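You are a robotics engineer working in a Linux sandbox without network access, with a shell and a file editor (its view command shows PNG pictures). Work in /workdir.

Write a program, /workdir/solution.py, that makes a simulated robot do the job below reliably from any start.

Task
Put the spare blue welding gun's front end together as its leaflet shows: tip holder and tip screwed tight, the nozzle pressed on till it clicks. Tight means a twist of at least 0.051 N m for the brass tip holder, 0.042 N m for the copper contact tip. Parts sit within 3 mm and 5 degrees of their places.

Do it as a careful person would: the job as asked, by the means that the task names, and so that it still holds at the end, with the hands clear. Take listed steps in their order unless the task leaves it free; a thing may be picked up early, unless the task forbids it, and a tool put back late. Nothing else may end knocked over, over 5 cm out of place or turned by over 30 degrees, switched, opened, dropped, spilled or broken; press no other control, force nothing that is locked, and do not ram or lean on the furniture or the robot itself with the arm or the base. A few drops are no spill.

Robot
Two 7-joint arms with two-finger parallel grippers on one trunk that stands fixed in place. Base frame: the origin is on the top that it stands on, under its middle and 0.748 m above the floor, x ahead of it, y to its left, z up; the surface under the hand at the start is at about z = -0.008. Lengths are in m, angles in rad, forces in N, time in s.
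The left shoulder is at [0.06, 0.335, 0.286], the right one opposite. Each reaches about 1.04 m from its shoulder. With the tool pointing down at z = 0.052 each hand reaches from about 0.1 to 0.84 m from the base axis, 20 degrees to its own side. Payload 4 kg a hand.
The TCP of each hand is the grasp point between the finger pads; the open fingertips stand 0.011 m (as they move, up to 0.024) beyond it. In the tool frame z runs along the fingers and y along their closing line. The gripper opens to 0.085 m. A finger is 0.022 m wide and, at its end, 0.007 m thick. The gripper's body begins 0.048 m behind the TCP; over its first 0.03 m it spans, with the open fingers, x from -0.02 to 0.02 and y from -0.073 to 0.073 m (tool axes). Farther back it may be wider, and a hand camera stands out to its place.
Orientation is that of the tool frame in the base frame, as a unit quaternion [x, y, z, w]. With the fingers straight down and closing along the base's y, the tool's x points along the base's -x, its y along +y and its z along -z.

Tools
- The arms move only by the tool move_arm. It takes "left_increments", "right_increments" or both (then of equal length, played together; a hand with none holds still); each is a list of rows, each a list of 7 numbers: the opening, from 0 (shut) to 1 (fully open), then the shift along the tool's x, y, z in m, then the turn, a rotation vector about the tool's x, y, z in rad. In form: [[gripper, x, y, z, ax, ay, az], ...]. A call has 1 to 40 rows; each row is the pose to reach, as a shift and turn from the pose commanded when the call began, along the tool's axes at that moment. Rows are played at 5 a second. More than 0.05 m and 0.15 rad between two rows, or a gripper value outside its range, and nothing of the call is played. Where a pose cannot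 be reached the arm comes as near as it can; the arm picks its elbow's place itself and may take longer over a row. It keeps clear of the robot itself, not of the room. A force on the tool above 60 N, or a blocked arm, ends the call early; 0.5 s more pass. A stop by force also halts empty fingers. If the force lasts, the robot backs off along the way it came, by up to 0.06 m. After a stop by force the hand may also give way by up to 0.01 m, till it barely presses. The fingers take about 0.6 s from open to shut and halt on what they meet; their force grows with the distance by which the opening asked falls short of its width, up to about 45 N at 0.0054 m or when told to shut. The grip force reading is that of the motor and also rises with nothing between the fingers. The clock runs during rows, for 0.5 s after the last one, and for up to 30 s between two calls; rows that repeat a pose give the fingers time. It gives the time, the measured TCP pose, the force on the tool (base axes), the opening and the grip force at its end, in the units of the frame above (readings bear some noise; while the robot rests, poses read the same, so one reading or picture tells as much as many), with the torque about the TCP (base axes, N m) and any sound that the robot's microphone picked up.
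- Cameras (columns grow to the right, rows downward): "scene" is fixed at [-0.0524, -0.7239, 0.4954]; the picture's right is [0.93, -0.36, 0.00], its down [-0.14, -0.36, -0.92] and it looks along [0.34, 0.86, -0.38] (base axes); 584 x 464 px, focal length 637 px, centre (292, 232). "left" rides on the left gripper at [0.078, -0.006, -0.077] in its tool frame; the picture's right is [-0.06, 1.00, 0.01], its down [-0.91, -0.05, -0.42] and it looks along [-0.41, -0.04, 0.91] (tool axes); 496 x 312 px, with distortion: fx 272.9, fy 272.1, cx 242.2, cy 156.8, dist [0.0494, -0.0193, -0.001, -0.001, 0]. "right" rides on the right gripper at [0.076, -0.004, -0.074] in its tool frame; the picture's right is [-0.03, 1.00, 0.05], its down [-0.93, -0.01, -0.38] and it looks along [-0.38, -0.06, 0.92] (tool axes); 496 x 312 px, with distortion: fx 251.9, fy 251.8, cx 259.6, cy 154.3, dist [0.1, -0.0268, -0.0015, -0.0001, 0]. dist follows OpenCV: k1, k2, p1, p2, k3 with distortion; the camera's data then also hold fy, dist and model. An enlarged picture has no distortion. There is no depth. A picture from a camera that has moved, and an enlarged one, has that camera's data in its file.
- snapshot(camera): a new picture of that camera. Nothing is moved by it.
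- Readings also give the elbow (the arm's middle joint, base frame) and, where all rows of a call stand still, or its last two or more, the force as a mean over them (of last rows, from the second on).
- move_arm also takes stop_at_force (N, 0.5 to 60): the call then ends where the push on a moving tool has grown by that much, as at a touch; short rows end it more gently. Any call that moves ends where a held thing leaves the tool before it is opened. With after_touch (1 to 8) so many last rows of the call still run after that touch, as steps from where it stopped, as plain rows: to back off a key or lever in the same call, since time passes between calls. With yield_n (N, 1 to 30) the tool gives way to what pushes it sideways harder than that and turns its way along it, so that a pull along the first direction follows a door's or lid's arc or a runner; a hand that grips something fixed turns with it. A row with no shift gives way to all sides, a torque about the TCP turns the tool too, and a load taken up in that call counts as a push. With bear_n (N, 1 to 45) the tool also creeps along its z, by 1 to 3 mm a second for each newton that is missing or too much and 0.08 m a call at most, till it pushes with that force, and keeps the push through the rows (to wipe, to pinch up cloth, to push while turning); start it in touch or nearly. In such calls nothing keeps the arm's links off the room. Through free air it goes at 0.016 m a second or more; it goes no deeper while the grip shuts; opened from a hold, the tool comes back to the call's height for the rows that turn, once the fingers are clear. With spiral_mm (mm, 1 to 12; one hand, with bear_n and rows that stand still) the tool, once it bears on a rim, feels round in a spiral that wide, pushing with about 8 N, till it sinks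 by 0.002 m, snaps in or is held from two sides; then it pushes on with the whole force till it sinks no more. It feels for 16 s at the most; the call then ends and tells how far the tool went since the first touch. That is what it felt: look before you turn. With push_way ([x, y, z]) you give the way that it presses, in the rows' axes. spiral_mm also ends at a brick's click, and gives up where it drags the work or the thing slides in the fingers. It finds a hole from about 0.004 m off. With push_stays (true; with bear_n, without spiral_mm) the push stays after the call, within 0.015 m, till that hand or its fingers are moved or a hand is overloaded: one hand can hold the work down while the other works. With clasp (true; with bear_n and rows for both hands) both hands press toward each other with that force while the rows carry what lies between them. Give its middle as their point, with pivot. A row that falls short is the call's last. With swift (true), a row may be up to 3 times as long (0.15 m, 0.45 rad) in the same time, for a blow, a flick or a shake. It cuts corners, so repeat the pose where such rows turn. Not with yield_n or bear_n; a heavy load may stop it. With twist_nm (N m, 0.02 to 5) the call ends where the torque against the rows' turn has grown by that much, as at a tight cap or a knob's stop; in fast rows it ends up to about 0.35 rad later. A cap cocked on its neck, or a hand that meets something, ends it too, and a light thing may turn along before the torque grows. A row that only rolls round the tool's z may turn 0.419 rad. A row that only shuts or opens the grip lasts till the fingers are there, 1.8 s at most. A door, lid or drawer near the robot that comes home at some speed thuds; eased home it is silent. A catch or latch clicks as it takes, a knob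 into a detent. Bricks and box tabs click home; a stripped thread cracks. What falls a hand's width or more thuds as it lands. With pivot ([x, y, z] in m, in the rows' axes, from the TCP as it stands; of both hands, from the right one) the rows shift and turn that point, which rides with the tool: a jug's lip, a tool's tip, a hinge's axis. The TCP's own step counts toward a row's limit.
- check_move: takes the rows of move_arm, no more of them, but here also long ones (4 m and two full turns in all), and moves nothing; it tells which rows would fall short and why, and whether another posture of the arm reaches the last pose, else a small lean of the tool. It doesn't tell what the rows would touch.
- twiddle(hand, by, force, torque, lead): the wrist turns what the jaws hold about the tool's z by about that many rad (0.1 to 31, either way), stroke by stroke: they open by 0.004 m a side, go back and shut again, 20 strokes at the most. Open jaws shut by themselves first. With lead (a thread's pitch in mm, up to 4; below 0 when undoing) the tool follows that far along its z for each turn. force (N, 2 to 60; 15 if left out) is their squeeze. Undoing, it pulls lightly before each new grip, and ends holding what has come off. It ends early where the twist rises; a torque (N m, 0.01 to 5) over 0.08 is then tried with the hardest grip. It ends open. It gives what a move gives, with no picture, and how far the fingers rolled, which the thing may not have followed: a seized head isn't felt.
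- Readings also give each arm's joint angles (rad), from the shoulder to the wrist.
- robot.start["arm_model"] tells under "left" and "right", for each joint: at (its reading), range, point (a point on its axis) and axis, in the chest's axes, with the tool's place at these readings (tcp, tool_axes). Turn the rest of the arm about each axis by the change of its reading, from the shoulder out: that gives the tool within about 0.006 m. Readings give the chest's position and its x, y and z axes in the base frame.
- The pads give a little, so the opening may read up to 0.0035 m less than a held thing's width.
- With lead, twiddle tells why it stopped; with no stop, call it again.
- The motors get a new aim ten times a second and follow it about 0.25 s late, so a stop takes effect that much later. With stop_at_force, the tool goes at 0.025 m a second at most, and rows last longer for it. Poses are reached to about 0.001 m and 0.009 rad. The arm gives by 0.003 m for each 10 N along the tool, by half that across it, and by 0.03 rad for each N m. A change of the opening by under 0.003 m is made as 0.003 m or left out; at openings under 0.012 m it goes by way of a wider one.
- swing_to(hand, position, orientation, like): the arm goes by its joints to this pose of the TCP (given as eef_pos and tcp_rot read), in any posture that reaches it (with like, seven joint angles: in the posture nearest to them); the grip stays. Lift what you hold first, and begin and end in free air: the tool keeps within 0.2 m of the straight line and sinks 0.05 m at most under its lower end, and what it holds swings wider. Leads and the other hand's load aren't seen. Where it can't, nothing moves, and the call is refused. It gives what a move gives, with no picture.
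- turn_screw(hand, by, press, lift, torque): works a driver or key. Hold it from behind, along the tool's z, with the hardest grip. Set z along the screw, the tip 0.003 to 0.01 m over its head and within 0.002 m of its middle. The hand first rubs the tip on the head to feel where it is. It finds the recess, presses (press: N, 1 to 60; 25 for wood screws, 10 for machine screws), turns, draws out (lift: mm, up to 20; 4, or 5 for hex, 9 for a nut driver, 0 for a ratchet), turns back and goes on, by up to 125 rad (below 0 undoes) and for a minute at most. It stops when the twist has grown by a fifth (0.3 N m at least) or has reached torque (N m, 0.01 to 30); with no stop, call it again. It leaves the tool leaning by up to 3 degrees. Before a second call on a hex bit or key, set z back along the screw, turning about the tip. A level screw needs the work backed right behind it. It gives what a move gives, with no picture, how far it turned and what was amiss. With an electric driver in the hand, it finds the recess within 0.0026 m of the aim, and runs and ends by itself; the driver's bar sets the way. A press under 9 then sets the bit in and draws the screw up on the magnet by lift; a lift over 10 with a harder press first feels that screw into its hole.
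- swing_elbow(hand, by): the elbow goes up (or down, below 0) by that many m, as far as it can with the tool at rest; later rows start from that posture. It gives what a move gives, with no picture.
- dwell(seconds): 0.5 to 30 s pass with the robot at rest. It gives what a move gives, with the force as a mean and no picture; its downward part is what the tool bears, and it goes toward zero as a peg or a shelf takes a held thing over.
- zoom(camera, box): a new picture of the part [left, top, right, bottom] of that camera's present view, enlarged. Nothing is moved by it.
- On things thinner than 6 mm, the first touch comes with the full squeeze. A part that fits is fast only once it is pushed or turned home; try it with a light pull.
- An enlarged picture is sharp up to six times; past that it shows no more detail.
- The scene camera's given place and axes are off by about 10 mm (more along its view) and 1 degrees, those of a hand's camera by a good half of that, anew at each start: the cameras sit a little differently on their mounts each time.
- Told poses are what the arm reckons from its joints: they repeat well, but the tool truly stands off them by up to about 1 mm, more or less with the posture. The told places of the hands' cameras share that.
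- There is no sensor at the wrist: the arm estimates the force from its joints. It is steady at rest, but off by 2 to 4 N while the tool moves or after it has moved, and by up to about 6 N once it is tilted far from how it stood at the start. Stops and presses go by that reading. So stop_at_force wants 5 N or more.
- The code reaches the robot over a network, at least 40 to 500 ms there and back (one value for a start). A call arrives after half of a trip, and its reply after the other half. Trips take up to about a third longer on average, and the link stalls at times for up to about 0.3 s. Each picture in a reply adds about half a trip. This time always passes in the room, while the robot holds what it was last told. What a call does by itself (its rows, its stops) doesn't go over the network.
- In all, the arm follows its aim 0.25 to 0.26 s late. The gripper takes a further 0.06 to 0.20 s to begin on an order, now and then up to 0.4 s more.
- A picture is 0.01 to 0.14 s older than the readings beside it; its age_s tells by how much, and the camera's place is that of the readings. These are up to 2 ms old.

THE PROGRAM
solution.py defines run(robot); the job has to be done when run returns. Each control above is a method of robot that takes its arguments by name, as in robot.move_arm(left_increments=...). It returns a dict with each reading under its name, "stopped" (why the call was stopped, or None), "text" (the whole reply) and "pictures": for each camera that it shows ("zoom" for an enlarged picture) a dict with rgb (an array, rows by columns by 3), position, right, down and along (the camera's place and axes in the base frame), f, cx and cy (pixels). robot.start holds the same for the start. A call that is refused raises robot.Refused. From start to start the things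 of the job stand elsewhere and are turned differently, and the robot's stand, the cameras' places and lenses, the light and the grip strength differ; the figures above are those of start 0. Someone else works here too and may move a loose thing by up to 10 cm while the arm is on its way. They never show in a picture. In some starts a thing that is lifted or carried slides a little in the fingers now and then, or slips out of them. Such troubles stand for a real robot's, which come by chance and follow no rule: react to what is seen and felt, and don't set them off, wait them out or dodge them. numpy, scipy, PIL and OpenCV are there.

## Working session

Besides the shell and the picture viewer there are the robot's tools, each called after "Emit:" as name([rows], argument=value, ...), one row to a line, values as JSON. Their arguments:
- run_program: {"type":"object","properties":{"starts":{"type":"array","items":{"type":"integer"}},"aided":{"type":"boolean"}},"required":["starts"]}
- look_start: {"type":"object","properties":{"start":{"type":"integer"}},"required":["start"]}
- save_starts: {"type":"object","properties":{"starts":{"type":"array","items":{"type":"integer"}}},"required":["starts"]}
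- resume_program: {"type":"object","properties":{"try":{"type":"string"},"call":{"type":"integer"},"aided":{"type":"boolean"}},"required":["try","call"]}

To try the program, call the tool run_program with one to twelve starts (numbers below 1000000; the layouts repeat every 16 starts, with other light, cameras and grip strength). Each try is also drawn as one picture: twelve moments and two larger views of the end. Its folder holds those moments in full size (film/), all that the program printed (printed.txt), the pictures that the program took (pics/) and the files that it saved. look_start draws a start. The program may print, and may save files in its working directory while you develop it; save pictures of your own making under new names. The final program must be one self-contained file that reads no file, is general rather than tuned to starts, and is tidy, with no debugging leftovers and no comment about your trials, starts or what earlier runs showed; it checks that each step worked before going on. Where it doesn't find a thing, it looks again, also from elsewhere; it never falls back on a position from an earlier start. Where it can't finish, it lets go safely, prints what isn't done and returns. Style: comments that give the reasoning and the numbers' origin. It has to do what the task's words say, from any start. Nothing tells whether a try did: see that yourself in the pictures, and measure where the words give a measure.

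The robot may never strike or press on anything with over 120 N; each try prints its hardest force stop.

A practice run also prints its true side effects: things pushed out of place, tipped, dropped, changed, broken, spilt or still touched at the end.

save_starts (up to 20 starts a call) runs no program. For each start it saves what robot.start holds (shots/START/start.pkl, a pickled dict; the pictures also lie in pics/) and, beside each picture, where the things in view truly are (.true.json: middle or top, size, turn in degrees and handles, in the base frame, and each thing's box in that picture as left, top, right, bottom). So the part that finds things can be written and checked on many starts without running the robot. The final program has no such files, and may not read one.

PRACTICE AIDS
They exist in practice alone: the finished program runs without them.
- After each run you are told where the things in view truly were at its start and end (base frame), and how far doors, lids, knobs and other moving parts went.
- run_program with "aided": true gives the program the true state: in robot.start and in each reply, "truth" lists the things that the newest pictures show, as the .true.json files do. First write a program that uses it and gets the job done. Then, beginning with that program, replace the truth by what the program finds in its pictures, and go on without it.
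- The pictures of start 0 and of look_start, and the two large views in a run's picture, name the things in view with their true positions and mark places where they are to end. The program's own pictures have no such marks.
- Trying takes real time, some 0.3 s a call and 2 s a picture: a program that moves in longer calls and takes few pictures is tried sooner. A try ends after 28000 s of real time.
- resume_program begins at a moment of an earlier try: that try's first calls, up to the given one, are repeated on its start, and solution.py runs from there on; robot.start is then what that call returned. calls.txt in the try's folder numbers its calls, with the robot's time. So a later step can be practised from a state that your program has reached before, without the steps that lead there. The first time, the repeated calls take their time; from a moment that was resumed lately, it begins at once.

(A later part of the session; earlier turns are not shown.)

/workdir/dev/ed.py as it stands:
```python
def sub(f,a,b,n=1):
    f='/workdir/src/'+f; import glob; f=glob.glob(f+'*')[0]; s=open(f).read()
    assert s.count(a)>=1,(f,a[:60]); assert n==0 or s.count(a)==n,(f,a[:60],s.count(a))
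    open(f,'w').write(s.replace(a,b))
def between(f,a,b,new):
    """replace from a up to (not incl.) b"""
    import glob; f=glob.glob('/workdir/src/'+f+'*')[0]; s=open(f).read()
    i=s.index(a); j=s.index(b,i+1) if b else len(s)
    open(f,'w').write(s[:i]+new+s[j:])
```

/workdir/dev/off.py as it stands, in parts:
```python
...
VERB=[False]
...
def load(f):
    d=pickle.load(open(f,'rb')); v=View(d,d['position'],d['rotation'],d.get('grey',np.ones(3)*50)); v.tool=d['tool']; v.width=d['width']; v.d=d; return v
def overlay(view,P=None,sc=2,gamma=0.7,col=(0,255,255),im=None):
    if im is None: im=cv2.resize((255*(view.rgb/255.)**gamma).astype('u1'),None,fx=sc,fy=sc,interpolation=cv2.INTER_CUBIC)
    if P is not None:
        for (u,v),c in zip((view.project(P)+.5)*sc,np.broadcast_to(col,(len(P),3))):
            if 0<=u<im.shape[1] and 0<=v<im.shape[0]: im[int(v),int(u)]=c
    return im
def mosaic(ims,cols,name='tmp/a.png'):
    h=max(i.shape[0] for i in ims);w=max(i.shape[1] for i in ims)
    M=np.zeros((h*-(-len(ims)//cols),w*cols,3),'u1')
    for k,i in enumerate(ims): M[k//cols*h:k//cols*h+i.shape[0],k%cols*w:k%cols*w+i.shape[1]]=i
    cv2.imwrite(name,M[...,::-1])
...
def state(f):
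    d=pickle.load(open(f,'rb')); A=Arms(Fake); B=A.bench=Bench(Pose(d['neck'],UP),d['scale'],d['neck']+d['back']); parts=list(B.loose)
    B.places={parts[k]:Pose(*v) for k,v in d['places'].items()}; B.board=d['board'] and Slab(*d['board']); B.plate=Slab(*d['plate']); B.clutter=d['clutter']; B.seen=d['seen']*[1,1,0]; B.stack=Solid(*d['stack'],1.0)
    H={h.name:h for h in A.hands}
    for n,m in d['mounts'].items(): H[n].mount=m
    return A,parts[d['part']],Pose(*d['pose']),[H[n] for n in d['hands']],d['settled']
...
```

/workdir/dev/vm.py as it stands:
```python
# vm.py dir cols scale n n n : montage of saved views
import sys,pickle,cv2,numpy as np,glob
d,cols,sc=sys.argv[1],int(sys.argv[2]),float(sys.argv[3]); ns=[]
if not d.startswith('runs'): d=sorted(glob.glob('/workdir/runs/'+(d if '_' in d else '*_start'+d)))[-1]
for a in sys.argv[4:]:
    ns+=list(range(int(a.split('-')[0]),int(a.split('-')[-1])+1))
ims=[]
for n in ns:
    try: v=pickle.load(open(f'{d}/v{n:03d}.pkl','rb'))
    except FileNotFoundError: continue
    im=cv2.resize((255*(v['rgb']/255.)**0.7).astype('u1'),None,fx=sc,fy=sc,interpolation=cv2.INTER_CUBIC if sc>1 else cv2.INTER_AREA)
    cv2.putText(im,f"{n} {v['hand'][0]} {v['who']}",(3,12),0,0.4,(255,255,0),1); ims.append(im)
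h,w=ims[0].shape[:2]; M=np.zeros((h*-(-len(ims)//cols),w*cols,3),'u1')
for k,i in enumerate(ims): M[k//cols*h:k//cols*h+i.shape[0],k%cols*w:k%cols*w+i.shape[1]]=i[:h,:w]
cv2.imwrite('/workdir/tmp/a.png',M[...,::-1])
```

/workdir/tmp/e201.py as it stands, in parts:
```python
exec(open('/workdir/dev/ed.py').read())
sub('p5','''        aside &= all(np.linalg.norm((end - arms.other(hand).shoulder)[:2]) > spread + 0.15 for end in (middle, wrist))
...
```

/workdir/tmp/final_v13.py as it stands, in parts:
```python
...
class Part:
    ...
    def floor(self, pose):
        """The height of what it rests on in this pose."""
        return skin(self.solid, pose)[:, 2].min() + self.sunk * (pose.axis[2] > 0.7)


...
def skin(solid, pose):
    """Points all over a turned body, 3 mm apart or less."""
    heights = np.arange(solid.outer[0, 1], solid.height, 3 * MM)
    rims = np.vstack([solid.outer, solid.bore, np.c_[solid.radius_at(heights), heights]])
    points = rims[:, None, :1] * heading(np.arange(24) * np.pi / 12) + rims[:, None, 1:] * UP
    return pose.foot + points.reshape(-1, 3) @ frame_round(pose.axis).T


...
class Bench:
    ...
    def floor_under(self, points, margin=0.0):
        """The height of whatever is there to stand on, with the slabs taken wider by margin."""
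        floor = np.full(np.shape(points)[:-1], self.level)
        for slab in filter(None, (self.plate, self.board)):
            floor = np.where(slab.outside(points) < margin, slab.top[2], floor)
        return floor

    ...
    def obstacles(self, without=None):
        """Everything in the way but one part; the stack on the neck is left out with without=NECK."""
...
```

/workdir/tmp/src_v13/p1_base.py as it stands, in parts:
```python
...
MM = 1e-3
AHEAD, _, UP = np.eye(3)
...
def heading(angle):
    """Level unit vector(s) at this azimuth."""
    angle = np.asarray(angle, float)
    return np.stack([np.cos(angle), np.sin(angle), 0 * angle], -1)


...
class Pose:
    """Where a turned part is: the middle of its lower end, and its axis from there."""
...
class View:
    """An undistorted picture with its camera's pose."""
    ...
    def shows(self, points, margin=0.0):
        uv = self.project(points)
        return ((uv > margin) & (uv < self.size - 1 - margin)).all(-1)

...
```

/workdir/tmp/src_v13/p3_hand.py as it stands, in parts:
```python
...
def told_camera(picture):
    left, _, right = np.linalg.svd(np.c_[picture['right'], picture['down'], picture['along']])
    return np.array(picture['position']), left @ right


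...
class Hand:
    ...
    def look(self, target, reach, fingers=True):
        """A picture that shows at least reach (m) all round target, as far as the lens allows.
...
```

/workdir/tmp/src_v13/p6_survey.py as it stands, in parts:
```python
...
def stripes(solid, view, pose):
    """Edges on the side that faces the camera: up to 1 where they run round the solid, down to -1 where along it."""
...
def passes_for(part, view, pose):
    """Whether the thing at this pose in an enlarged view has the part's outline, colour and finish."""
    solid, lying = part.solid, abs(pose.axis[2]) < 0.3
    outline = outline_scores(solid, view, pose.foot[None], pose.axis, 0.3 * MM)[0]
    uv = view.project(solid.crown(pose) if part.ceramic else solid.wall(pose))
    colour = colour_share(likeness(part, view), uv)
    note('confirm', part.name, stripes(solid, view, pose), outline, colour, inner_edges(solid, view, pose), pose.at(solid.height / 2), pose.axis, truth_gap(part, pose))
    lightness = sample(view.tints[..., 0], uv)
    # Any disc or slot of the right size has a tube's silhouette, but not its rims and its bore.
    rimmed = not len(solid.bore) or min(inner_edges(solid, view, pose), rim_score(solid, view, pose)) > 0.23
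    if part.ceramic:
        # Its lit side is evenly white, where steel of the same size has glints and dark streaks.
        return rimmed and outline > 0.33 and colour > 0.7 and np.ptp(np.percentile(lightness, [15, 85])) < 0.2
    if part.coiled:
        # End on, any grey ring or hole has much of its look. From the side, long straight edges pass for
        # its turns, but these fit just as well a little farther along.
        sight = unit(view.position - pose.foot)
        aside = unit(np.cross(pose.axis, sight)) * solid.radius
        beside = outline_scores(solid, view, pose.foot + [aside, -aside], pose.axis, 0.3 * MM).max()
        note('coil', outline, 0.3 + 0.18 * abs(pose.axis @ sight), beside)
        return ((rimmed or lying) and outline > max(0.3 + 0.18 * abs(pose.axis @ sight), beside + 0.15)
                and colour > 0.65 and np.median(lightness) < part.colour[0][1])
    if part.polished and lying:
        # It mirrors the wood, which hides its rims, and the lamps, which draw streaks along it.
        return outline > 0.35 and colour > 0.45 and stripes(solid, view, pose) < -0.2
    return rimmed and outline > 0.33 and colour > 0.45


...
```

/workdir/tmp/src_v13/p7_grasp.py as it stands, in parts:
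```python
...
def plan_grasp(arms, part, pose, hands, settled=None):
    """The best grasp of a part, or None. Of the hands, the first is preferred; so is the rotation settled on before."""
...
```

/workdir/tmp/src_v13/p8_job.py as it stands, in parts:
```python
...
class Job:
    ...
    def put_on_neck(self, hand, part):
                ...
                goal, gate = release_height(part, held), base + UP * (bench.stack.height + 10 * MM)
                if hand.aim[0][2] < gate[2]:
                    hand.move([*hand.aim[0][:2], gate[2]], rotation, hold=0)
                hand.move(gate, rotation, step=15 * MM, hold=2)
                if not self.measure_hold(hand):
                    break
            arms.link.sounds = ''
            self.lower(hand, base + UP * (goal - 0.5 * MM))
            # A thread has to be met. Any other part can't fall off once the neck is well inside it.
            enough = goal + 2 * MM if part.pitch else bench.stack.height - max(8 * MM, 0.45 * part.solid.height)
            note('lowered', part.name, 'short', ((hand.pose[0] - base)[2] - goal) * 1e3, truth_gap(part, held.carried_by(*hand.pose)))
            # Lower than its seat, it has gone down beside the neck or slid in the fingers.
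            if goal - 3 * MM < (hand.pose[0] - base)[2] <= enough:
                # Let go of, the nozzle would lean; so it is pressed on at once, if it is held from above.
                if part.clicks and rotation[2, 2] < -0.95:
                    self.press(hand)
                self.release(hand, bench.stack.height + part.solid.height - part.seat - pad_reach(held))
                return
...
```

```bash
cd /workdir && grep "confirm spring\|grasp spring\|# plan\|TROUBLE\|measure spring" runs/047_start326/log.txt | cut -c1-170 | head -30; echo; grep -n "contact tip\|# neck\|put_on_neck" runs/047_start318/log.txt | grep -v zoom | awk -F: '$1>380' | grep -v "views_round\|travel" | cut -c1-190 | head -70
```

```text
  # confirm spring 0.1623 0.1162 0.8648 1.0 [ 0.2689  0.2865 -0.0025] [0.995  0.0998 0.    ] gap [-126.1   78.5   -1.5] tilt 0
  # confirm spring 0.0012 0.1941 0.803 0.3858 [0.2355 0.0186 0.0103] [-0.0749  0.9972  0.    ] gap [-159.5 -189.4   11.3] tilt 0
  # confirm spring 0.0697 0.3808 0.9944 1.0 [0.2749 0.0221 0.016 ] [-0.1226  0.9313 -0.3429] gap [-120.1 -185.9   17. ] tilt 0
  # plan 1 True 5.8697
  # plan 2 True 1.2861
  # plan 3 True 5.0884
  # plan 4 True 0.7743
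  # plan 5 False 10.1803
  # TROUBLE spring there is no room for the fingers round it
  # confirm spring 0.0181 0.3182 0.9964 1.0 [0.2382 0.0195 0.0151] [-0.1084  0.9891  0.0998] gap [-156.8 -188.5   16.1] tilt 0
  # confirm spring 0.0397 0.223 0.9855 1.0 [0.2752 0.0232 0.015 ] [-0.0808  0.9967  0.    ] gap [-119.8 -184.8   16. ] tilt 0
  # confirm spring 0.03 0.1841 0.9795 1.0 [0.3108 0.027  0.0197] [-0.109  0.994  0.   ] gap [ -84.2 -181.    20.7] tilt 0
  # confirm spring 0.0728 0.1942 0.9901 1.0 [ 0.3218 -0.0119  0.0192] [0.9914 0.1305 0.    ] gap [ -73.2 -219.9   20.2] tilt 0
  # confirm spring 0.0477 0.3266 0.9988 1.0 [ 0.2593 -0.168   0.0169] [-0.1279  0.9717 -0.1987] gap [-135.7 -376.    17.9] tilt 0
  # plan 6 False 10.699
  # TROUBLE spring there is no room for the fingers round it
  # confirm spring 0.0732 0.2497 0.9178 1.0 [ 0.2953 -0.1646  0.0177] [-0.1084  0.9891  0.0998] gap [ -99.7 -372.6   18.7] tilt 0
  # confirm spring 0.0213 0.2772 0.9913 1.0 [ 0.2597 -0.1682  0.0157] [-0.1078  0.9829  0.1494] gap [-135.3 -376.2   16.7] tilt 0
  # confirm spring -0.0167 0.2153 0.8054 1.0 [ 0.3318 -0.1597  0.0139] [-0.1056  0.9631  0.2474] gap [ -63.2 -367.7   14.9] tilt 0
  # confirm spring 0.0678 0.1961 0.6888 0.4797 [ 0.1101 -0.2904 -0.0039] [ 0.9875 -0.05   -0.1493] gap [-284.9 -498.4   -2.9] tilt 0
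  # confirm spring 0.0173 0.2533 0.9698 1.0 [ 0.3311 -0.1608  0.0181] [-0.1057  0.9944  0.    ] gap [ -63.9 -368.8   19.1] tilt 0
  # confirm spring 0.0133 0.2437 0.9933 1.0 [ 0.2953 -0.1645  0.0157] [-0.1305  0.9914  0.    ] gap [ -99.7 -372.5   16.7] tilt 0
  # confirm spring -0.0017 0.2782 1.0 1.0 [ 0.2591 -0.1686  0.0168] [-0.1338  0.991   0.    ] gap [-135.9 -376.6   17.8] tilt 0
  # confirm spring 0.1053 0.1593 0.9151 0.3781 [0.2833 0.0059 0.0005] [ 0.953  -0.0726  0.294 ] gap [-111.7 -202.1    1.5] tilt 0
  # confirm spring 0.1456 0.1694 0.7772 1.0 [ 0.0234 -0.2875 -0.0013] [ 0.      0.995  -0.0998] gap [-371.6 -495.5   -0.3] tilt 0
  # confirm spring 0.1576 0.1697 0.7788 1.0 [ 0.107  -0.2875 -0.0014] [-0.0094  0.995  -0.0997] gap [-288.  -495.5   -0.4] tilt 0
  # confirm spring 0.0803 0.1422 0.7674 0.4787 [ 0.1099 -0.3086 -0.0035] [0.9972 0.0749 0.    ] gap [-285.1 -516.6   -2.5] tilt 0
  # confirm spring -0.0089 0.1661 0.9784 1.0 [ 0.4304 -0.1086  0.0135] [-0.1336  0.9898  0.05  ] gap [  35.4 -316.6   14.5] tilt 0
  # confirm spring 0.071 0.2413 0.9495 1.0 [ 0.4178 -0.109   0.0069] [-0.1084  0.9891  0.0998] gap [  22.8 -317.     7.9] tilt 0
  # confirm spring 0.1756 0.1974 0.8847 1.0 [ 0.4314 -0.09    0.0092] [ 0.9825  0.1797 -0.0498] gap [  36.4 -298.    10.2] tilt 0

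406:  # neck 0.5771 0.5132 [ 0.  -0.6 -1.4] [ 0.0837 -0.2213 -0.7415]
409:334 628.8 move_ r put_on_neck<fit  [232.3, 113.7, 210.7] F [2.1, 0.6, -0.2] w 18.0  
412:336 632.1 move_ r lower<put_on_neck {'stop_at_force': 10.0} [232.2, 114.0, 178.3] F [1.8, 0.0, 3.0] w 18.0  
414:337 634.1 move_ r release<put_on_neck  [232.1, 114.0, 177.4] F [1.3, 0.3, 0.0] w 28.4  
415:338 635.9 move_ r release<put_on_neck  [232.0, 114.0, 217.7] F [1.5, -0.3, -0.2] w 28.4  
426:  # grasp contact tip right cost 0.4401 room 0.9104 w 0.0098 0.0178 az 1.309 lean 0.0 mid [ 0.    0.   18.22] True
437:  # measure contact tip 0.5705 [ 2.  -0.4  0.9] [0. 0. 1.] gap [-0.6 -1.   0.8] tilt 0
440:  # grasp contact tip right cost 0.4152 room 1.0 w 0.0098 0.0178 az 1.3499 lean 0.0 mid [-0.   -0.   18.22] True
455:  # neck 0.5874 0.5122 [ 0.  -0.4 -0.6] [ 0.0669 -0.1375 -0.5247]
457:  # hold contact tip [ 1.1055 -0.     -1.5654] -0.0222 toolgap [ 0.2 -0.2 -0.4] tilt 0
458:371 682.1 move_ r put_on_neck<fit  [232.4, 113.4, 217.7] F [1.7, 0.4, -0.8] w 9.6  
460:  # hold contact tip [ 0.3411 -0.     -0.4511] -0.01 toolgap [-0.2 -0.5 -1.6] tilt 0
461:373 684.3 move_ r lower<put_on_neck {'stop_at_force': 10.0} [232.6, 113.8, 206.9] F [1.0, -1.5, 5.9] w 9.6  
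462:  # lowered contact tip short 2.4051 gap [-0.3  0.4  0.8] tilt 0
463:374 685.7 move_ r put_on_neck<fit  [232.5, 113.7, 218.0] F [1.6, -0.1, -1.2] w 9.6  
473:  # neck 0.5543 0.5024 [ 0.  -0.4 -0.6] [ 0.1435 -0.1513 -0.4942]
475:  # hold contact tip [ 0.2932 -0.     -0.6622] -0.0218 toolgap [-0.3 -0.2 -1.2] tilt 0
476:385 696.0 move_ r put_on_neck<fit  [231.0, 112.9, 217.4] F [1.5, 0.2, 0.5] w 9.6  
478:  # hold contact tip [ 0.42    0.     -0.2718] -0.0122 toolgap [-0.6 -0.7 -1.6] tilt 0
479:387 698.2 move_ r lower<put_on_neck {'stop_at_force': 10.0} [232.3, 113.8, 207.1] F [3.1, -1.0, 5.6] w 9.6  
480:  # lowered contact tip short 2.8601 gap [-0.5  0.6  1.3] tilt 0
481:388 699.6 move_ r put_on_neck<fit  [231.2, 113.2, 217.3] F [2.3, 0.1, 0.0] w 9.6  
491:  # neck 0.5646 0.5691 [ 0.  -0.4 -0.6] [ 0.1291  0.0135 -0.0308]
493:  # hold contact tip [ 0.0427 -0.      0.0392] -0.0178 toolgap [ 0.4 -0.7 -1.3] tilt 0
494:399 710.0 move_ r put_on_neck<fit  [232.2, 112.3, 217.5] F [1.5, -0.5, 0.3] w 9.6  
496:  # hold contact tip [ 0.026  -0.     -0.2584] -0.0132 toolgap [ 0.3 -0.6 -1.8] tilt 1
497:401 712.2 move_ r lower<put_on_neck {'stop_at_force': 10.0} [232.3, 113.0, 206.9] F [1.7, 2.0, 6.3] w 9.6  
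498:  # lowered contact tip short 2.2641 gap [-0.3  0.1  1.2] tilt 0
499:402 713.6 move_ r put_on_neck<fit  [232.2, 112.1, 218.1] F [1.9, -0.2, -0.6] w 9.6  
500:  # TROUBLE contact tip it does not go onto the neck
509:  # grasp contact tip right cost 0.7239 room 1.0 w 0.0098 0.0178 az 0.7854 lean 0.6632 mid [ 0.3878  0.     20.1567] True
521:  # measure contact tip 0.423 [ 1.  -1.2 -8.4] [-0.7071 -0.7071  0.    ] gap [-2.  -1.2  1.8] tilt 90
523:  # grasp contact tip left cost 3.3942 room 0.553 w 0.0098 0.0178 az 0.7746 lean 0.1396 mid [ 5.2073  0.     22.1755] True
541:  # measure contact tip 0.537 [2.4 1.4 1.2] [-0.7147 -0.6994  0.    ] gap [0.4 0.8 0.7] tilt 90
543:  # grasp contact tip left cost 2.6668 room 0.6112 w 0.0098 0.0178 az 0.7842 lean 0.1396 mid [ 5.2039 -0.     22.1978] True
559:  # neck 0.2657 0.4595 [ 1.6 -0.8 -1. ] [ 2.4984  1.1589 -1.6189]
561:  # hold contact tip [ 0.5835  0.     -0.252 ] 0.0118 toolgap [-0.1  0.3 -1. ] tilt 1
562:452 803.6 move_ l put_on_neck<fit  [249.4, 177.6, 207.9] F [1.7, -0.5, -1.7] w 9.6  
563:453 805.2 move_ l put_on_neck<fit  [239.8, 136.3, 207.6] F [2.3, 1.6, 0.4] w 9.6  
565:  # hold contact tip [ 0.2815  0.     -0.3177] 0.0121 toolgap [ 0.6  1.  -0.6] tilt 1
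566:455 807.4 move_ l lower<put_on_neck {'stop_at_force': 10.0} [239.6, 135.9, 196.1] F [1.8, 1.2, 7.0] w 9.6  
567:  # lowered contact tip short 1.6611 gap [ 1.   1.  -0.9] tilt 0
568:456 810.3 move_ l release<put_on_neck  [239.6, 135.9, 196.1] F [2.4, 1.0, 0.5] w 19.1  
569:457 811.7 move_ l release<put_on_neck  [240.0, 135.8, 221.6] F [2.8, 0.9, -1.6] w 19.1  
580:  # on neck contact tip 0.5313 0.0784 excess 4.5525 [0. 0. 1.] gap [ 0.2 -0.3  0.8] tilt 0
596:  # on neck contact tip 0.5208 0.0732 excess 0.1708 [0. 0. 1.] gap [ 0.3 -0.2  1.1] tilt 0
635:  # neck 0.4241 0.4302 [-0.2  0.4  0.2] [0.4044 0.2922 0.586 ]
638:514 1051.7 move_ r put_on_neck<fit  [241.5, 114.2, 265.5] F [1.7, 1.4, 0.2] w 24.4  
641:516 1056.9 move_ r lower<put_on_neck {'stop_at_force': 10.0} [241.9, 114.4, 196.0] F [1.9, 1.5, 4.7] w 24.4  
643:517 1059.4 move_ r release<put_on_neck  [242.0, 114.2, 195.1] F [1.9, 2.6, 0.3] w 34.5  
644:518 1062.8 move_ r release<put_on_neck  [242.2, 114.0, 319.0] F [2.3, 1.6, 1.2] w 34.5  
```

```bash
cd /workdir && for p in "contact tip" "tip holder"; do grep -h "lowered $p" runs/04[0-7]_*/log.txt runs/03[6-9]_*/log.txt | awk '{printf "%.1f\n",$6}' | sort -n | tr '\n' ' '; echo; echo; done; grep -c "does not go onto" runs/03[6-9]_*/log.txt runs/04*/log.txt | grep -v ":0"
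```

```text
-76.7 -76.3 -0.8 -0.8 -0.6 -0.4 -0.3 -0.3 -0.2 -0.1 -0.1 -0.0 -0.0 0.1 0.1 0.1 0.1 0.3 0.3 0.4 0.4 0.4 0.4 0.5 0.6 0.6 0.6 0.7 0.7 0.7 0.7 0.7 0.9 0.9 1.0 1.0 1.0 1.1 1.1 1.1 1.1 1.2 1.2 1.2 1.2 1.3 1.3 1.3 1.5 1.5 1.6 1.6 1.6 1.7 1.9 2.0 2.0 2.0 2.0 2.1 2.3 2.4 2.4 2.9 3.5 9.8 

-1.2 -1.0 -1.0 -0.9 -0.9 -0.8 -0.7 -0.7 -0.6 -0.6 -0.6 -0.6 -0.6 -0.5 -0.5 -0.5 -0.5 -0.5 -0.4 -0.4 -0.4 -0.4 -0.4 -0.4 -0.3 -0.3 -0.3 -0.3 -0.2 -0.2 -0.2 -0.1 -0.0 -0.0 0.1 0.1 0.1 0.1 0.1 0.2 0.3 0.4 0.4 0.4 0.5 0.5 0.5 0.5 0.6 0.6 0.7 1.6 2.2 2.3 

runs/043_start166/log.txt:1
runs/047_start318/log.txt:1
```

```bash
cd /workdir && grep "confirm spring\|# coil\|grasp spring\|# plan\|TROUBLE\|measure spring" runs/047_start326/log.txt | awk '/confirm/{c=$0; next} /coil/{if($3>$4 && $3>$5+0.15) print c "\n" $0; next} {print}' | cut -c1-170 | head -30
```

```text
  # confirm spring 0.0697 0.3808 0.9944 1.0 [0.2749 0.0221 0.016 ] [-0.1226  0.9313 -0.3429] gap [-120.1 -185.9   17. ] tilt 0
  # coil 0.3808 0.3024 0.1032
  # plan 1 True 5.8697
  # plan 2 True 1.2861
  # plan 3 True 5.0884
  # plan 4 True 0.7743
  # plan 5 False 10.1803
  # TROUBLE spring there is no room for the fingers round it
  # confirm spring 0.0477 0.3266 0.9988 1.0 [ 0.2593 -0.168   0.0169] [-0.1279  0.9717 -0.1987] gap [-135.7 -376.    17.9] tilt 0
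  # coil 0.3266 0.3066 0.0322
  # plan 6 False 10.699
  # TROUBLE spring there is no room for the fingers round it
  # confirm spring 0.7097 0.5725 0.9964 0.4177 [ 0.3965  0.2087 -0.0004] [0. 0. 1.] gap [1.5 0.7 0.6] tilt 0
  # coil 0.5725 0.4763 -0.1594
  # grasp spring right cost 0.6848 room 0.9578 w 0.0172 0.0252 az 0.7854 lean 0.1396 mid [-4. -0. 20.] True
  # plan 7 True 1.8388
  # measure spring 0.6006 [-1.   0.4 -0.3] [0. 0. 1.] gap [0.5 1.1 0.3] tilt 0
  # grasp spring right cost 0.7305 room 0.9024 w 0.0172 0.0252 az 0.6952 lean 0.1396 mid [-0. -0. 21.] True
  # plan 8 True 0.7936
  # plan 9 True 1.9551
  # plan 10 True 1.2763
  # plan 11 True 6.1004
  # plan 12 True 1.5871
  # plan 13 True 2.5109
  # plan 14 True 1.5674
  # plan 15 True 5.098
  # plan 16 True 2.9022
```

```bash
cd /workdir && cat tmp/t96.py | head -40; ls runs/046_start326/pics | wc -l; ls runs/046_start326/pics | tail -4; cat > tmp/t202.py <<'EOF'
exec(open('/workdir/dev/off.py').read())
for f in sorted(glob.glob('runs/047_start326/g*.pkl')):
    d=pickle.load(open(f,'rb'))
    if d['part']==4: break
print(f)
A,part,pose,hands,_=state(f); VERB[0]=True
pose=Pose(np.array([0.142,0.329,pose.foot[2]]),UP); A.bench.places[part]=pose
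print(plan_grasp(A,part,pose,hands))
EOF
python3 tmp/t202.py
```

```text
exec(open('dev/off.py').read())
C=pickle.load(open('tmp/springs.pkl','rb'))
hard={(l.split()[0],int(l.split()[1])) for f in('n0','n1') for l in open(f'tmp/{f}.txt') if float(l.split()[7])>.25}
L=[c for c in C if c['kind']!='neg' or (c['run'],c['n']) in hard][int(sys.argv[1])::2]; BS={}
for c in L:
    run=c['run']
    if run not in BS: BS[run]=state(f'runs/{run}/g01.pkl')[0].bench
    B=BS[run]; part=B.loose[2]; B.places={}
    v=load(f'runs/{run}/v{c["n"]:03d}.pkl'); T=[load(f'runs/{run}/v{n:03d}.pkl') for n in c['tile']]; got=[]; note=lambda *a: got.append(a)
    H=type('H',(),dict(look=lambda *a:v))(); h=part.solid.height/2
    ok=confirm(part,[Pose(v.d['target']-UP*h,UP),Pose(c['mid']-c['axis']*h,c['axis'])],T,H,B); a,b=got[-2:]
    print(c['kind'],ok,run,c['n'],'margin %.2f peak %.2f col %.2f z %.2f'%(b[1]-b[2],b[1]-b[3],a[4],a[7][2]),((a[6]-c['true'])*1e3).round(1),flush=True)
778
995_zoom.json
995_zoom.png
996_zoom.json
996_zoom.png
runs/047_start326/g11.pkl
None
```

```bash
cd /workdir && cat > tmp/t203.py <<'EOF'
exec(open('/workdir/dev/off.py').read())
import json
P=np.array([0.142,0.329,0.002]); ims=[]
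for f in sorted(glob.glob('runs/046_start326/pics/*zoom.json'),key=lambda f:int(f.split('/')[-1].split('_')[0])):
    n=int(f.split('/')[-1].split('_')[0]); j=json.load(open(f))
    if n<330: continue
    j['rgb']=cv2.imread(f[:-4]+'png')[...,::-1]
    v=View(j,*told_camera(j),np.ones(3)*50)
    if v.shows(P,40): ims.append((n,v))
print([(n,int(v.f)) for n,v in ims])
pickle.dump(ims,open('tmp/i326.pkl','wb')) if 0 else None
sel=[x for x in ims if x[1].f<900][::3][:4]+[x for x in ims if x[1].f>=900][:2]
out=[]
for n,v in sel:
    pts=np.vstack([np.array([0.06,0.335,z])+0.046*heading(np.arange(90)*np.pi/45) for z in (0,0.1,0.2)])
    im=overlay(v,pts,sc=1); cv2.putText(im,str(n),(3,12),0,0.4,(255,255,0),1); out.append(im)
mosaic(out,3)
EOF
python3 tmp/t203.py
```

```text
[(354, 551), (356, 489), (358, 502), (361, 515), (497, 551), (499, 482), (501, 517), (503, 517), (504, 1659), (508, 551), (510, 489), (512, 500), (514, 514), (515, 1656), (520, 551), (522, 485), (524, 510), (526, 515), (527, 1660), (531, 551), (533, 484), (535, 514), (537, 516), (542, 551), (544, 483), (546, 513), (548, 516), (555, 526), (557, 486), (559, 505), (561, 506), (562, 1664), (563, 1661), (583, 486), (649, 525), (651, 491), (653, 490), (655, 503), (704, 547), (706, 487), (708, 497), (710, 511), (711, 1682), (715, 547), (718, 479), (720, 512), (722, 513), (726, 548), (728, 479), (730, 513), (732, 513), (739, 547), (743, 513), (745, 513), (746, 1669), (763, 522), (765, 480), (767, 503), (769, 502), (843, 547), (845, 483), (847, 501), (849, 511), (850, 1657), (854, 547), (856, 483), (858, 500), (860, 510), (861, 1660), (866, 547), (868, 479), (870, 513), (872, 513), (876, 547), (878, 479), (880, 513), (882, 513), (888, 548), (892, 513), (894, 513), (895, 1664), (912, 523), (914, 479), (1019, 481),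 (1063, 548), (1065, 480), (1067, 510), (1069, 513), (1072, 1661)]
```

View /workdir/tmp/a.png

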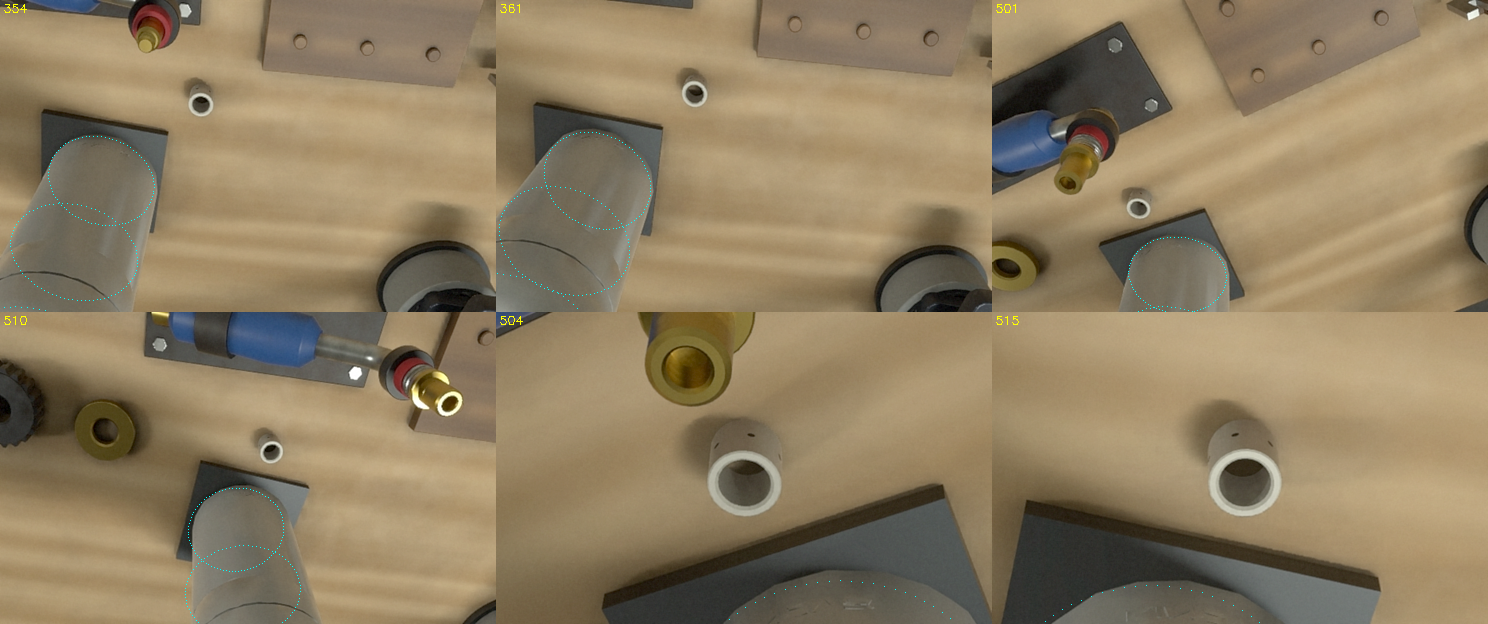

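```bash
cd /workdir; cat > tmp/t204.py <<'EOF'
exec(open('/workdir/dev/off.py').read())
cv2.setNumThreads(1)
rng=np.random.default_rng(int(sys.argv[1])); F=[]
for r in sorted(glob.glob('runs/04[257]_*')):
    seen=set()
    for f in sorted(glob.glob(r+'/g*.pkl')):
        k=pickle.load(open(f,'rb'))['part']
        if k not in seen: seen.add(k); F.append(f)
t0=time.time(); out=[]
while time.time()-t0<540:
    f=F[rng.integers(len(F))]; A,part,pose,hands,_=state(f); B=A.bench
    if part.sunk: continue
    if part.floor(pose)>B.level+.004: continue
    del B.places[part]
    for _ in range(30):
        p=Pose(pose.foot+heading(rng.uniform(0,6.28))*rng.uniform(.03,.1),pose.axis); S=skin(part.solid,p)
        if B.floor_under(S,.004).max()>B.level+1e-4: continue
        if min(np.abs(S[:,:2]-[.06,y]).max(1).min() for y in(.335,-.335))<.064 or np.linalg.norm(S[:,:2],axis=1).min()<.06: continue
        O=B.obstacles(); O=O[O[:,2]<B.level+.04]
        if (cKDTree(S[:,:2]).query(O[:,:2])[0]-O[:,3]).min()>.004: break
    else: continue
    B.places[part]=p; got=[]; note=lambda *a: got.append(a)
    g=plan_grasp(A,part,p,hands); out.append((f,p.foot,p.axis,g is not None))
    print(f,part.name,p.foot[:2].round(3),round(p.axis[2]),'NONE' if g is None else 'room %.2f'%got[-1][6],flush=True)
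pickle.dump(out,open(f'tmp/moved{sys.argv[1]}.pkl','wb'))
EOF
export OMP_NUM_THREADS=1 OPENBLAS_NUM_THREADS=1; python3 tmp/t204.py 0 > tmp/m0.txt & python3 tmp/t204.py 1 > tmp/m1.txt; wait; cat tmp/m0.txt tmp/m1.txt | wc -l; grep -h "NONE\|room 0.[0-2]" tmp/m0.txt tmp/m1.txt
```

```text
275
runs/042_start155/g03.pkl insulator [0.252 0.123] 0 NONE
runs/042_start140/g05.pkl spring [ 0.31  -0.177] 1 NONE
runs/042_start140/g05.pkl spring [ 0.295 -0.186] 1 NONE
runs/047_start323/g05.pkl spring [ 0.207 -0.449] 1 NONE
runs/042_start130/g05.pkl spring [ 0.368 -0.193] 1 room 0.19
runs/045_start210/g05.pkl spring [ 0.377 -0.277] 1 NONE
runs/042_start140/g05.pkl spring [ 0.318 -0.155] 1 room 0.22
runs/045_start211/g05.pkl spring [ 0.18  -0.409] 1 room 0.06
runs/045_start207/g09.pkl diffuser [ 0.171 -0.279] 1 NONE
```

```bash
cd /workdir && sed "s/'margin %.2f peak/'str %.2f margin %.2f peak/; s/%(b\[1\]-b\[2\]/%(a[2],b[1]-b[2]/" tmp/t96.py > tmp/t205.py; export OMP_NUM_THREADS=1 OPENBLAS_NUM_THREADS=1; (timeout 560 python3 tmp/t205.py 0 > tmp/s0.txt &  timeout 560 python3 tmp/t205.py 1 > tmp/s1.txt; wait); cat tmp/s0.txt tmp/s1.txt | awk '{print $1,$2}' | sort | uniq -c; cat tmp/s0.txt tmp/s1.txt | grep True | sort -k6 -n | head -14; python3 dev/vm.py runs/047_start326 3 1 $(grep -B1 "confirm spring 0.0697\|confirm spring 0.0477\|confirm spring 0.7097" runs/047_start326/log.txt | grep -o "v[0-9]*$" | tr -d v)
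```

```text
      1 lying False
     18 lying True
     57 neg False
      3 neg True
      1 standing False
     69 standing True
lying True 044_start184 312 str 0.22 margin 0.08 peak 0.47 col 0.88 z 0.00 [ 0.6  0.9 -0.7]
lying True 032_start107 317 str 0.33 margin 0.11 peak 0.47 col 0.99 z 0.00 [ 0.  -2.4 -3. ]
lying True 044_start184 139 str 0.33 margin 0.01 peak 0.19 col 0.70 z 0.00 [ 3.8  2.1 -0.8]
lying True 044_start176 94 str 0.34 margin 0.21 peak 0.51 col 0.82 z 0.00 [ 1.2  2.  -1.3]
lying True 032_start107 142 str 0.37 margin 0.16 peak 0.40 col 0.99 z 0.00 [0.7 1.6 3.8]
lying True 032_start99 97 str 0.37 margin 0.14 peak 0.39 col 0.90 z 0.00 [-0.8  0.8 -1.4]
lying True 032_start107 301 str 0.38 margin 0.11 peak 0.35 col 0.98 z 0.00 [ 0.2  0.  -3.2]
lying True 032_start107 216 str 0.39 margin 0.13 peak 0.44 col 0.97 z 0.00 [ 0.6 -0.9  1. ]
lying True 032_start107 389 str 0.40 margin 0.09 peak 0.46 col 0.98 z 0.00 [ 1.4  1.7 -0.3]
lying True 032_start107 405 str 0.41 margin 0.15 peak 0.36 col 0.99 z 0.00 [1.3 1.6 5. ]
lying True 044_start184 131 str 0.43 margin 0.02 peak 0.26 col 0.74 z 0.00 [ 2.7  1.3 -4.1]
lying True 044_start184 179 str 0.43 margin 0.09 peak 0.51 col 0.88 z 0.00 [0.8 1.2 0.7]
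neg True 032_start107 234 str 0.43 margin 0.09 peak 0.19 col 0.70 z 0.00 [32.1 61.6 28.3]
lying True 044_start184 221 str 0.45 margin 0.03 peak 0.21 col 0.71 z 0.00 [ 3.   1.1 -3.2]
```

View /workdir/tmp/a.png

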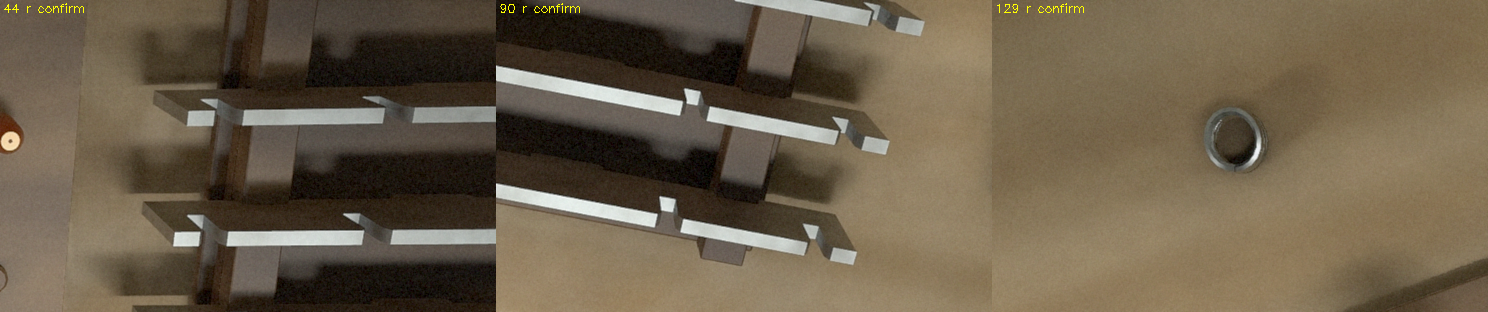

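```bash
cd /workdir && cat > tmp/e202.py <<'EOF'
exec(open('/workdir/dev/ed.py').read())
sub('p6','''        # End on, any grey ring or hole has much of its look. From the side, long straight edges pass for
        # its turns, but these fit just as well a little farther along.
''','''        # End on, any grey ring or hole has much of its look. From the side, a plain block has its outline
        # but no stripes; long straight edges pass for its turns, but fit just as well a little farther along.
''')
sub('p6','''and colour > 0.65 and np.median(lightness) < part.colour[0][1])''','''and stripes(solid, view, pose) > 0.15 and colour > 0.65 and np.median(lightness) < part.colour[0][1])''')
sub('p8','''            # A thread has to be met. Any other part can't fall off once the neck is well inside it.
            enough = goal + 2 * MM if part.pitch''','''            # A thread has to be met; caught on the rim, such a part stands 3.3 mm high or more.
            # Any other part can't fall off once the neck is well inside it.
            enough = goal + 2.3 * MM if part.pitch''')
EOF
python3 tmp/e202.py; cat > dev/pm.py <<'EOF'
# pm.py run cols scale from to [step]: montage of a run's own pictures by call number
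import sys,glob,cv2,numpy as np
d,cols,sc,a,b=sys.argv[1],int(sys.argv[2]),float(sys.argv[3]),int(sys.argv[4]),int(sys.argv[5]); st=int(sys.argv[6]) if len(sys.argv)>6 else 1
F=sorted((int(f.split('/')[-1].split('_')[0]),f) for f in glob.glob(d+'/pics/*zoom.png')); ims=[]
for n,f in [x for x in F if a<=x[0]<=b][::st]:
    im=cv2.resize((255*(cv2.imread(f)/255.)**.7).astype('u1'),None,fx=sc,fy=sc,interpolation=cv2.INTER_AREA); cv2.putText(im,str(n),(3,12),0,0.4,(0,255,255),1); ims.append(im)
h,w=ims[0].shape[:2]; M=np.zeros((h*-(-len(ims)//cols),w*cols,3),'u1')
for k,i in enumerate(ims): i=i[:h,:w]; M[k//cols*h:k//cols*h+i.shape[0],k%cols*w:k%cols*w+i.shape[1]]=i
cv2.imwrite('/workdir/tmp/a.png',M); print(len(ims))
EOF
grep -n twiddle runs/046_start323/calls.txt; python3 dev/pm.py runs/046_start323 6 0.45 255 335
```

```text
321:321 571.0 s twiddle
322:322 631.1 s twiddle
437:437 932.8 s twiddle
438:438 1006.5 s twiddle
439:439 1019.7 s twiddle
22
```

View /workdir/tmp/a.png

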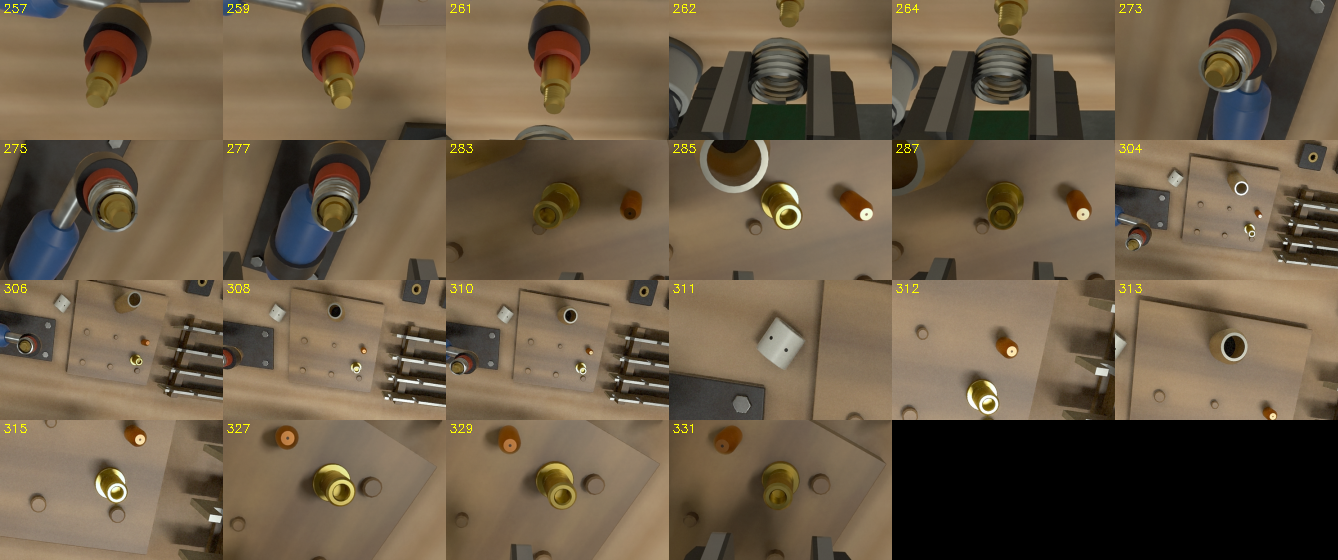

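```bash
cd /workdir && grep -h "twidd" runs/045_*/log.txt runs/047_*/log.txt | sed -E "s/.*'force': ([0-9]+).*'torque': ([0-9.]+)\}.* w [0-9.]+ /\1 \2 /; s/\{.*//" | sed -E 's/[0-9]+\.[0-9]+ rad/X rad/' | sort | uniq -c; grep -h "twidd" runs/045_start201/log.txt | cut -c1-420; grep -l "snap\|click" runs/045_*/log.txt runs/047_*/log.txt | wc -l; grep -h -o "'heard': [^}]*" runs/045_*/log.txt runs/047_*/log.txt | sed -E 's/[0-9.]+/N/g' | cut -c1-80 | sort | uniq -c
```

```text
     15 15 0.085  
     15 15 0.085 the twist at the wrist rose to the torque asked for 
     15 15 0.11  
     15 15 0.11 the twist at the wrist rose to the torque asked for 
276 513.5 twidd l screw<drive_home {'by': 31, 'force': 15, 'lead': 1.25, 'torque': 0.11} [263.7, -11.7, 184.7] F [-0.5, -0.9, 0.2] w 18.9  {'fingers rolled': 16.406, 'strokes': 6, 'DRIFT': (0.23, 0.594, [0.222, 0.764, -1.353, 1.833, 0.801, 1.23, 3.067])}
277 576.1 twidd l screw<drive_home {'by': 31, 'force': 15, 'lead': 1.25, 'torque': 0.11} [263.7, -11.8, 182.2] F [-1.3, 0.6, -0.5] w 19.2 the twist at the wrist rose to the torque asked for {'fingers rolled': 11.013, 'strokes': 6, 'DRIFT': (0.11, 0.661, [0.449, 0.482, -0.815, 1.845, 0.412, 0.988, 1.354])}
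366 772.6 twidd l screw<drive_home {'by': 31, 'force': 15, 'lead': 1.0, 'torque': 0.085} [263.9, -11.5, 206.1] F [0.3, 0.8, -0.2] w 15.0  {'fingers rolled': 16.406, 'strokes': 6, 'DRIFT': (0.24, 0.5941, [0.188, 0.764, -1.428, 1.805, 0.796, 1.29, 3.056])}
367 844.5 twidd l screw<drive_home {'by': 31, 'force': 15, 'lead': 1.0, 'torque': 0.085} [263.9, -11.3, 203.7] F [0.4, 1.3, 0.8] w 16.1 the twist at the wrist rose to the torque asked for {'fingers rolled': 12.706, 'strokes': 7, 'DRIFT': (0.08, 0.676, [0.541, 0.394, -0.661, 1.819, 0.288, 1.011, 0.738])}
15
     15 'heard': 'snap'
      1 'heard': 'thud'
```

```bash
cd /workdir && cp -r src tmp/src_v14 && python3 dev/final.py && python3 -m py_compile solution.py && cp solution.py tmp/final_v14.py
```

```text
2100 lines
```

Emit:
run_program(starts=[328,329,330,331,332,333,334,335,336,337,338,339])

```text
start 328: the simulator could not run this start; take another

start 329: the simulator could not run this start; take another

start 330: the simulator could not run this start; take another

start 331: the simulator could not run this start; take another

start 332: the simulator could not run this start; take another

start 333: the simulator could not run this start; take another

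start 334: the simulator could not run this start; take another

start 335: the simulator could not run this start; take another

start 336: the simulator could not run this start; take another

start 337: the simulator could not run this start; take another

start 338: the simulator could not run this start; take another

start 339: the simulator could not run this start; take another
```

```bash
cd /workdir; df -h /workdir /tmp | cat; du -sh runs tmp shots 2>/dev/null; free -m; ps aux --sort=-%cpu | head -5 | cut -c1-150; ls -d runs/04[7-9]* | head -20; ls -la solution.py; diff tmp/final_v13.py solution.py
```

```text
Filesystem      Size  Used Avail Use% Mounted on
/dev/vda        252G   16G   66G  20% /
/dev/vda        252G   16G   66G  20% /
15G	runs
12M	tmp
55M	shots
               total        used        free      shared  buff/cache   available
Mem:            3983         410        3025          13         833        3573
Swap:              0           0           0
USER       PID %CPU %MEM    VSZ   RSS TTY      STAT START   TIME COMMAND
root     10931  0.3  0.0      0     0 ?        I    13:16   1:40 [kdamond.0]
root         1  0.3  0.3  68232 15560 ?        S<Ll 02:30   4:04 /process_api --firecracker-init --addr 0.0.0.0:2024 --max-ws-buffer-size 32768 --bloc
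root     16622  0.0  0.0      0     0 ?        I    20:13   0:00 [kworker/1:1-cgroup_pidlist_destroy]
runs/047_start318
runs/047_start323
runs/047_start326
runs/048_start328
runs/048_start329
runs/048_start330
runs/048_start331
runs/048_start332
runs/048_start333
runs/048_start334
runs/048_start335
runs/048_start336
runs/048_start337
runs/048_start338
runs/048_start339
-rw-r--r-- 1 agent agent 114276 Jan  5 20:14 solution.py
1421,1422c1421,1422
<         # End on, any grey ring or hole has much of its look. From the side, long straight edges pass for
<         # its turns, but these fit just as well a little farther along.
---
>         # End on, any grey ring or hole has much of its look. From the side, a plain block has its outline
>         # but no stripes; long straight edges pass for its turns, but fit just as well a little farther along.
1427c1427
<                 and colour > 0.65 and np.median(lightness) < part.colour[0][1])
---
>                 and stripes(solid, view, pose) > 0.15 and colour > 0.65 and np.median(lightness) < part.colour[0][1])
2012,2013c2012,2014
<             # A thread has to be met. Any other part can't fall off once the neck is well inside it.
<             enough = goal + 2 * MM if part.pitch else bench.stack.height - max(8 * MM, 0.45 * part.solid.height)
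---
>             # A thread has to be met; caught on the rim, such a part stands 3.3 mm high or more.
>             # Any other part can't fall off once the neck is well inside it.
>             enough = goal + 2.3 * MM if part.pitch else bench.stack.height - max(8 * MM, 0.45 * part.solid.height)
```

```bash
cd /workdir && ls -la runs/048_start328 runs/048_start339 | head -30; tail -3 runs/048_start328/*.txt 2>/dev/null
```

```text
runs/048_start328:
total 128
drwxr-xr-x   4 agent agent   4096 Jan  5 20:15 .
drwxr-xr-x 169 agent agent   4096 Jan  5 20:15 ..
drwxr-xr-x   2 agent agent   4096 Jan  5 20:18 .link
drwxr-xr-x   2 agent agent   4096 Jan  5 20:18 pics
-rw-r--r--   1 agent agent      0 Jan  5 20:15 printed.txt
-rw-r--r--   1 agent agent 114276 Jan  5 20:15 solution.py

runs/048_start339:
total 128
drwxr-xr-x   4 agent agent   4096 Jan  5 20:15 .
drwxr-xr-x 169 agent agent   4096 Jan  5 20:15 ..
drwxr-xr-x   2 agent agent   4096 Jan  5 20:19 .link
drwxr-xr-x   2 agent agent   4096 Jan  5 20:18 pics
-rw-r--r--   1 agent agent      0 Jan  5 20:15 printed.txt
-rw-r--r--   1 agent agent 114276 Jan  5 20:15 solution.py
```

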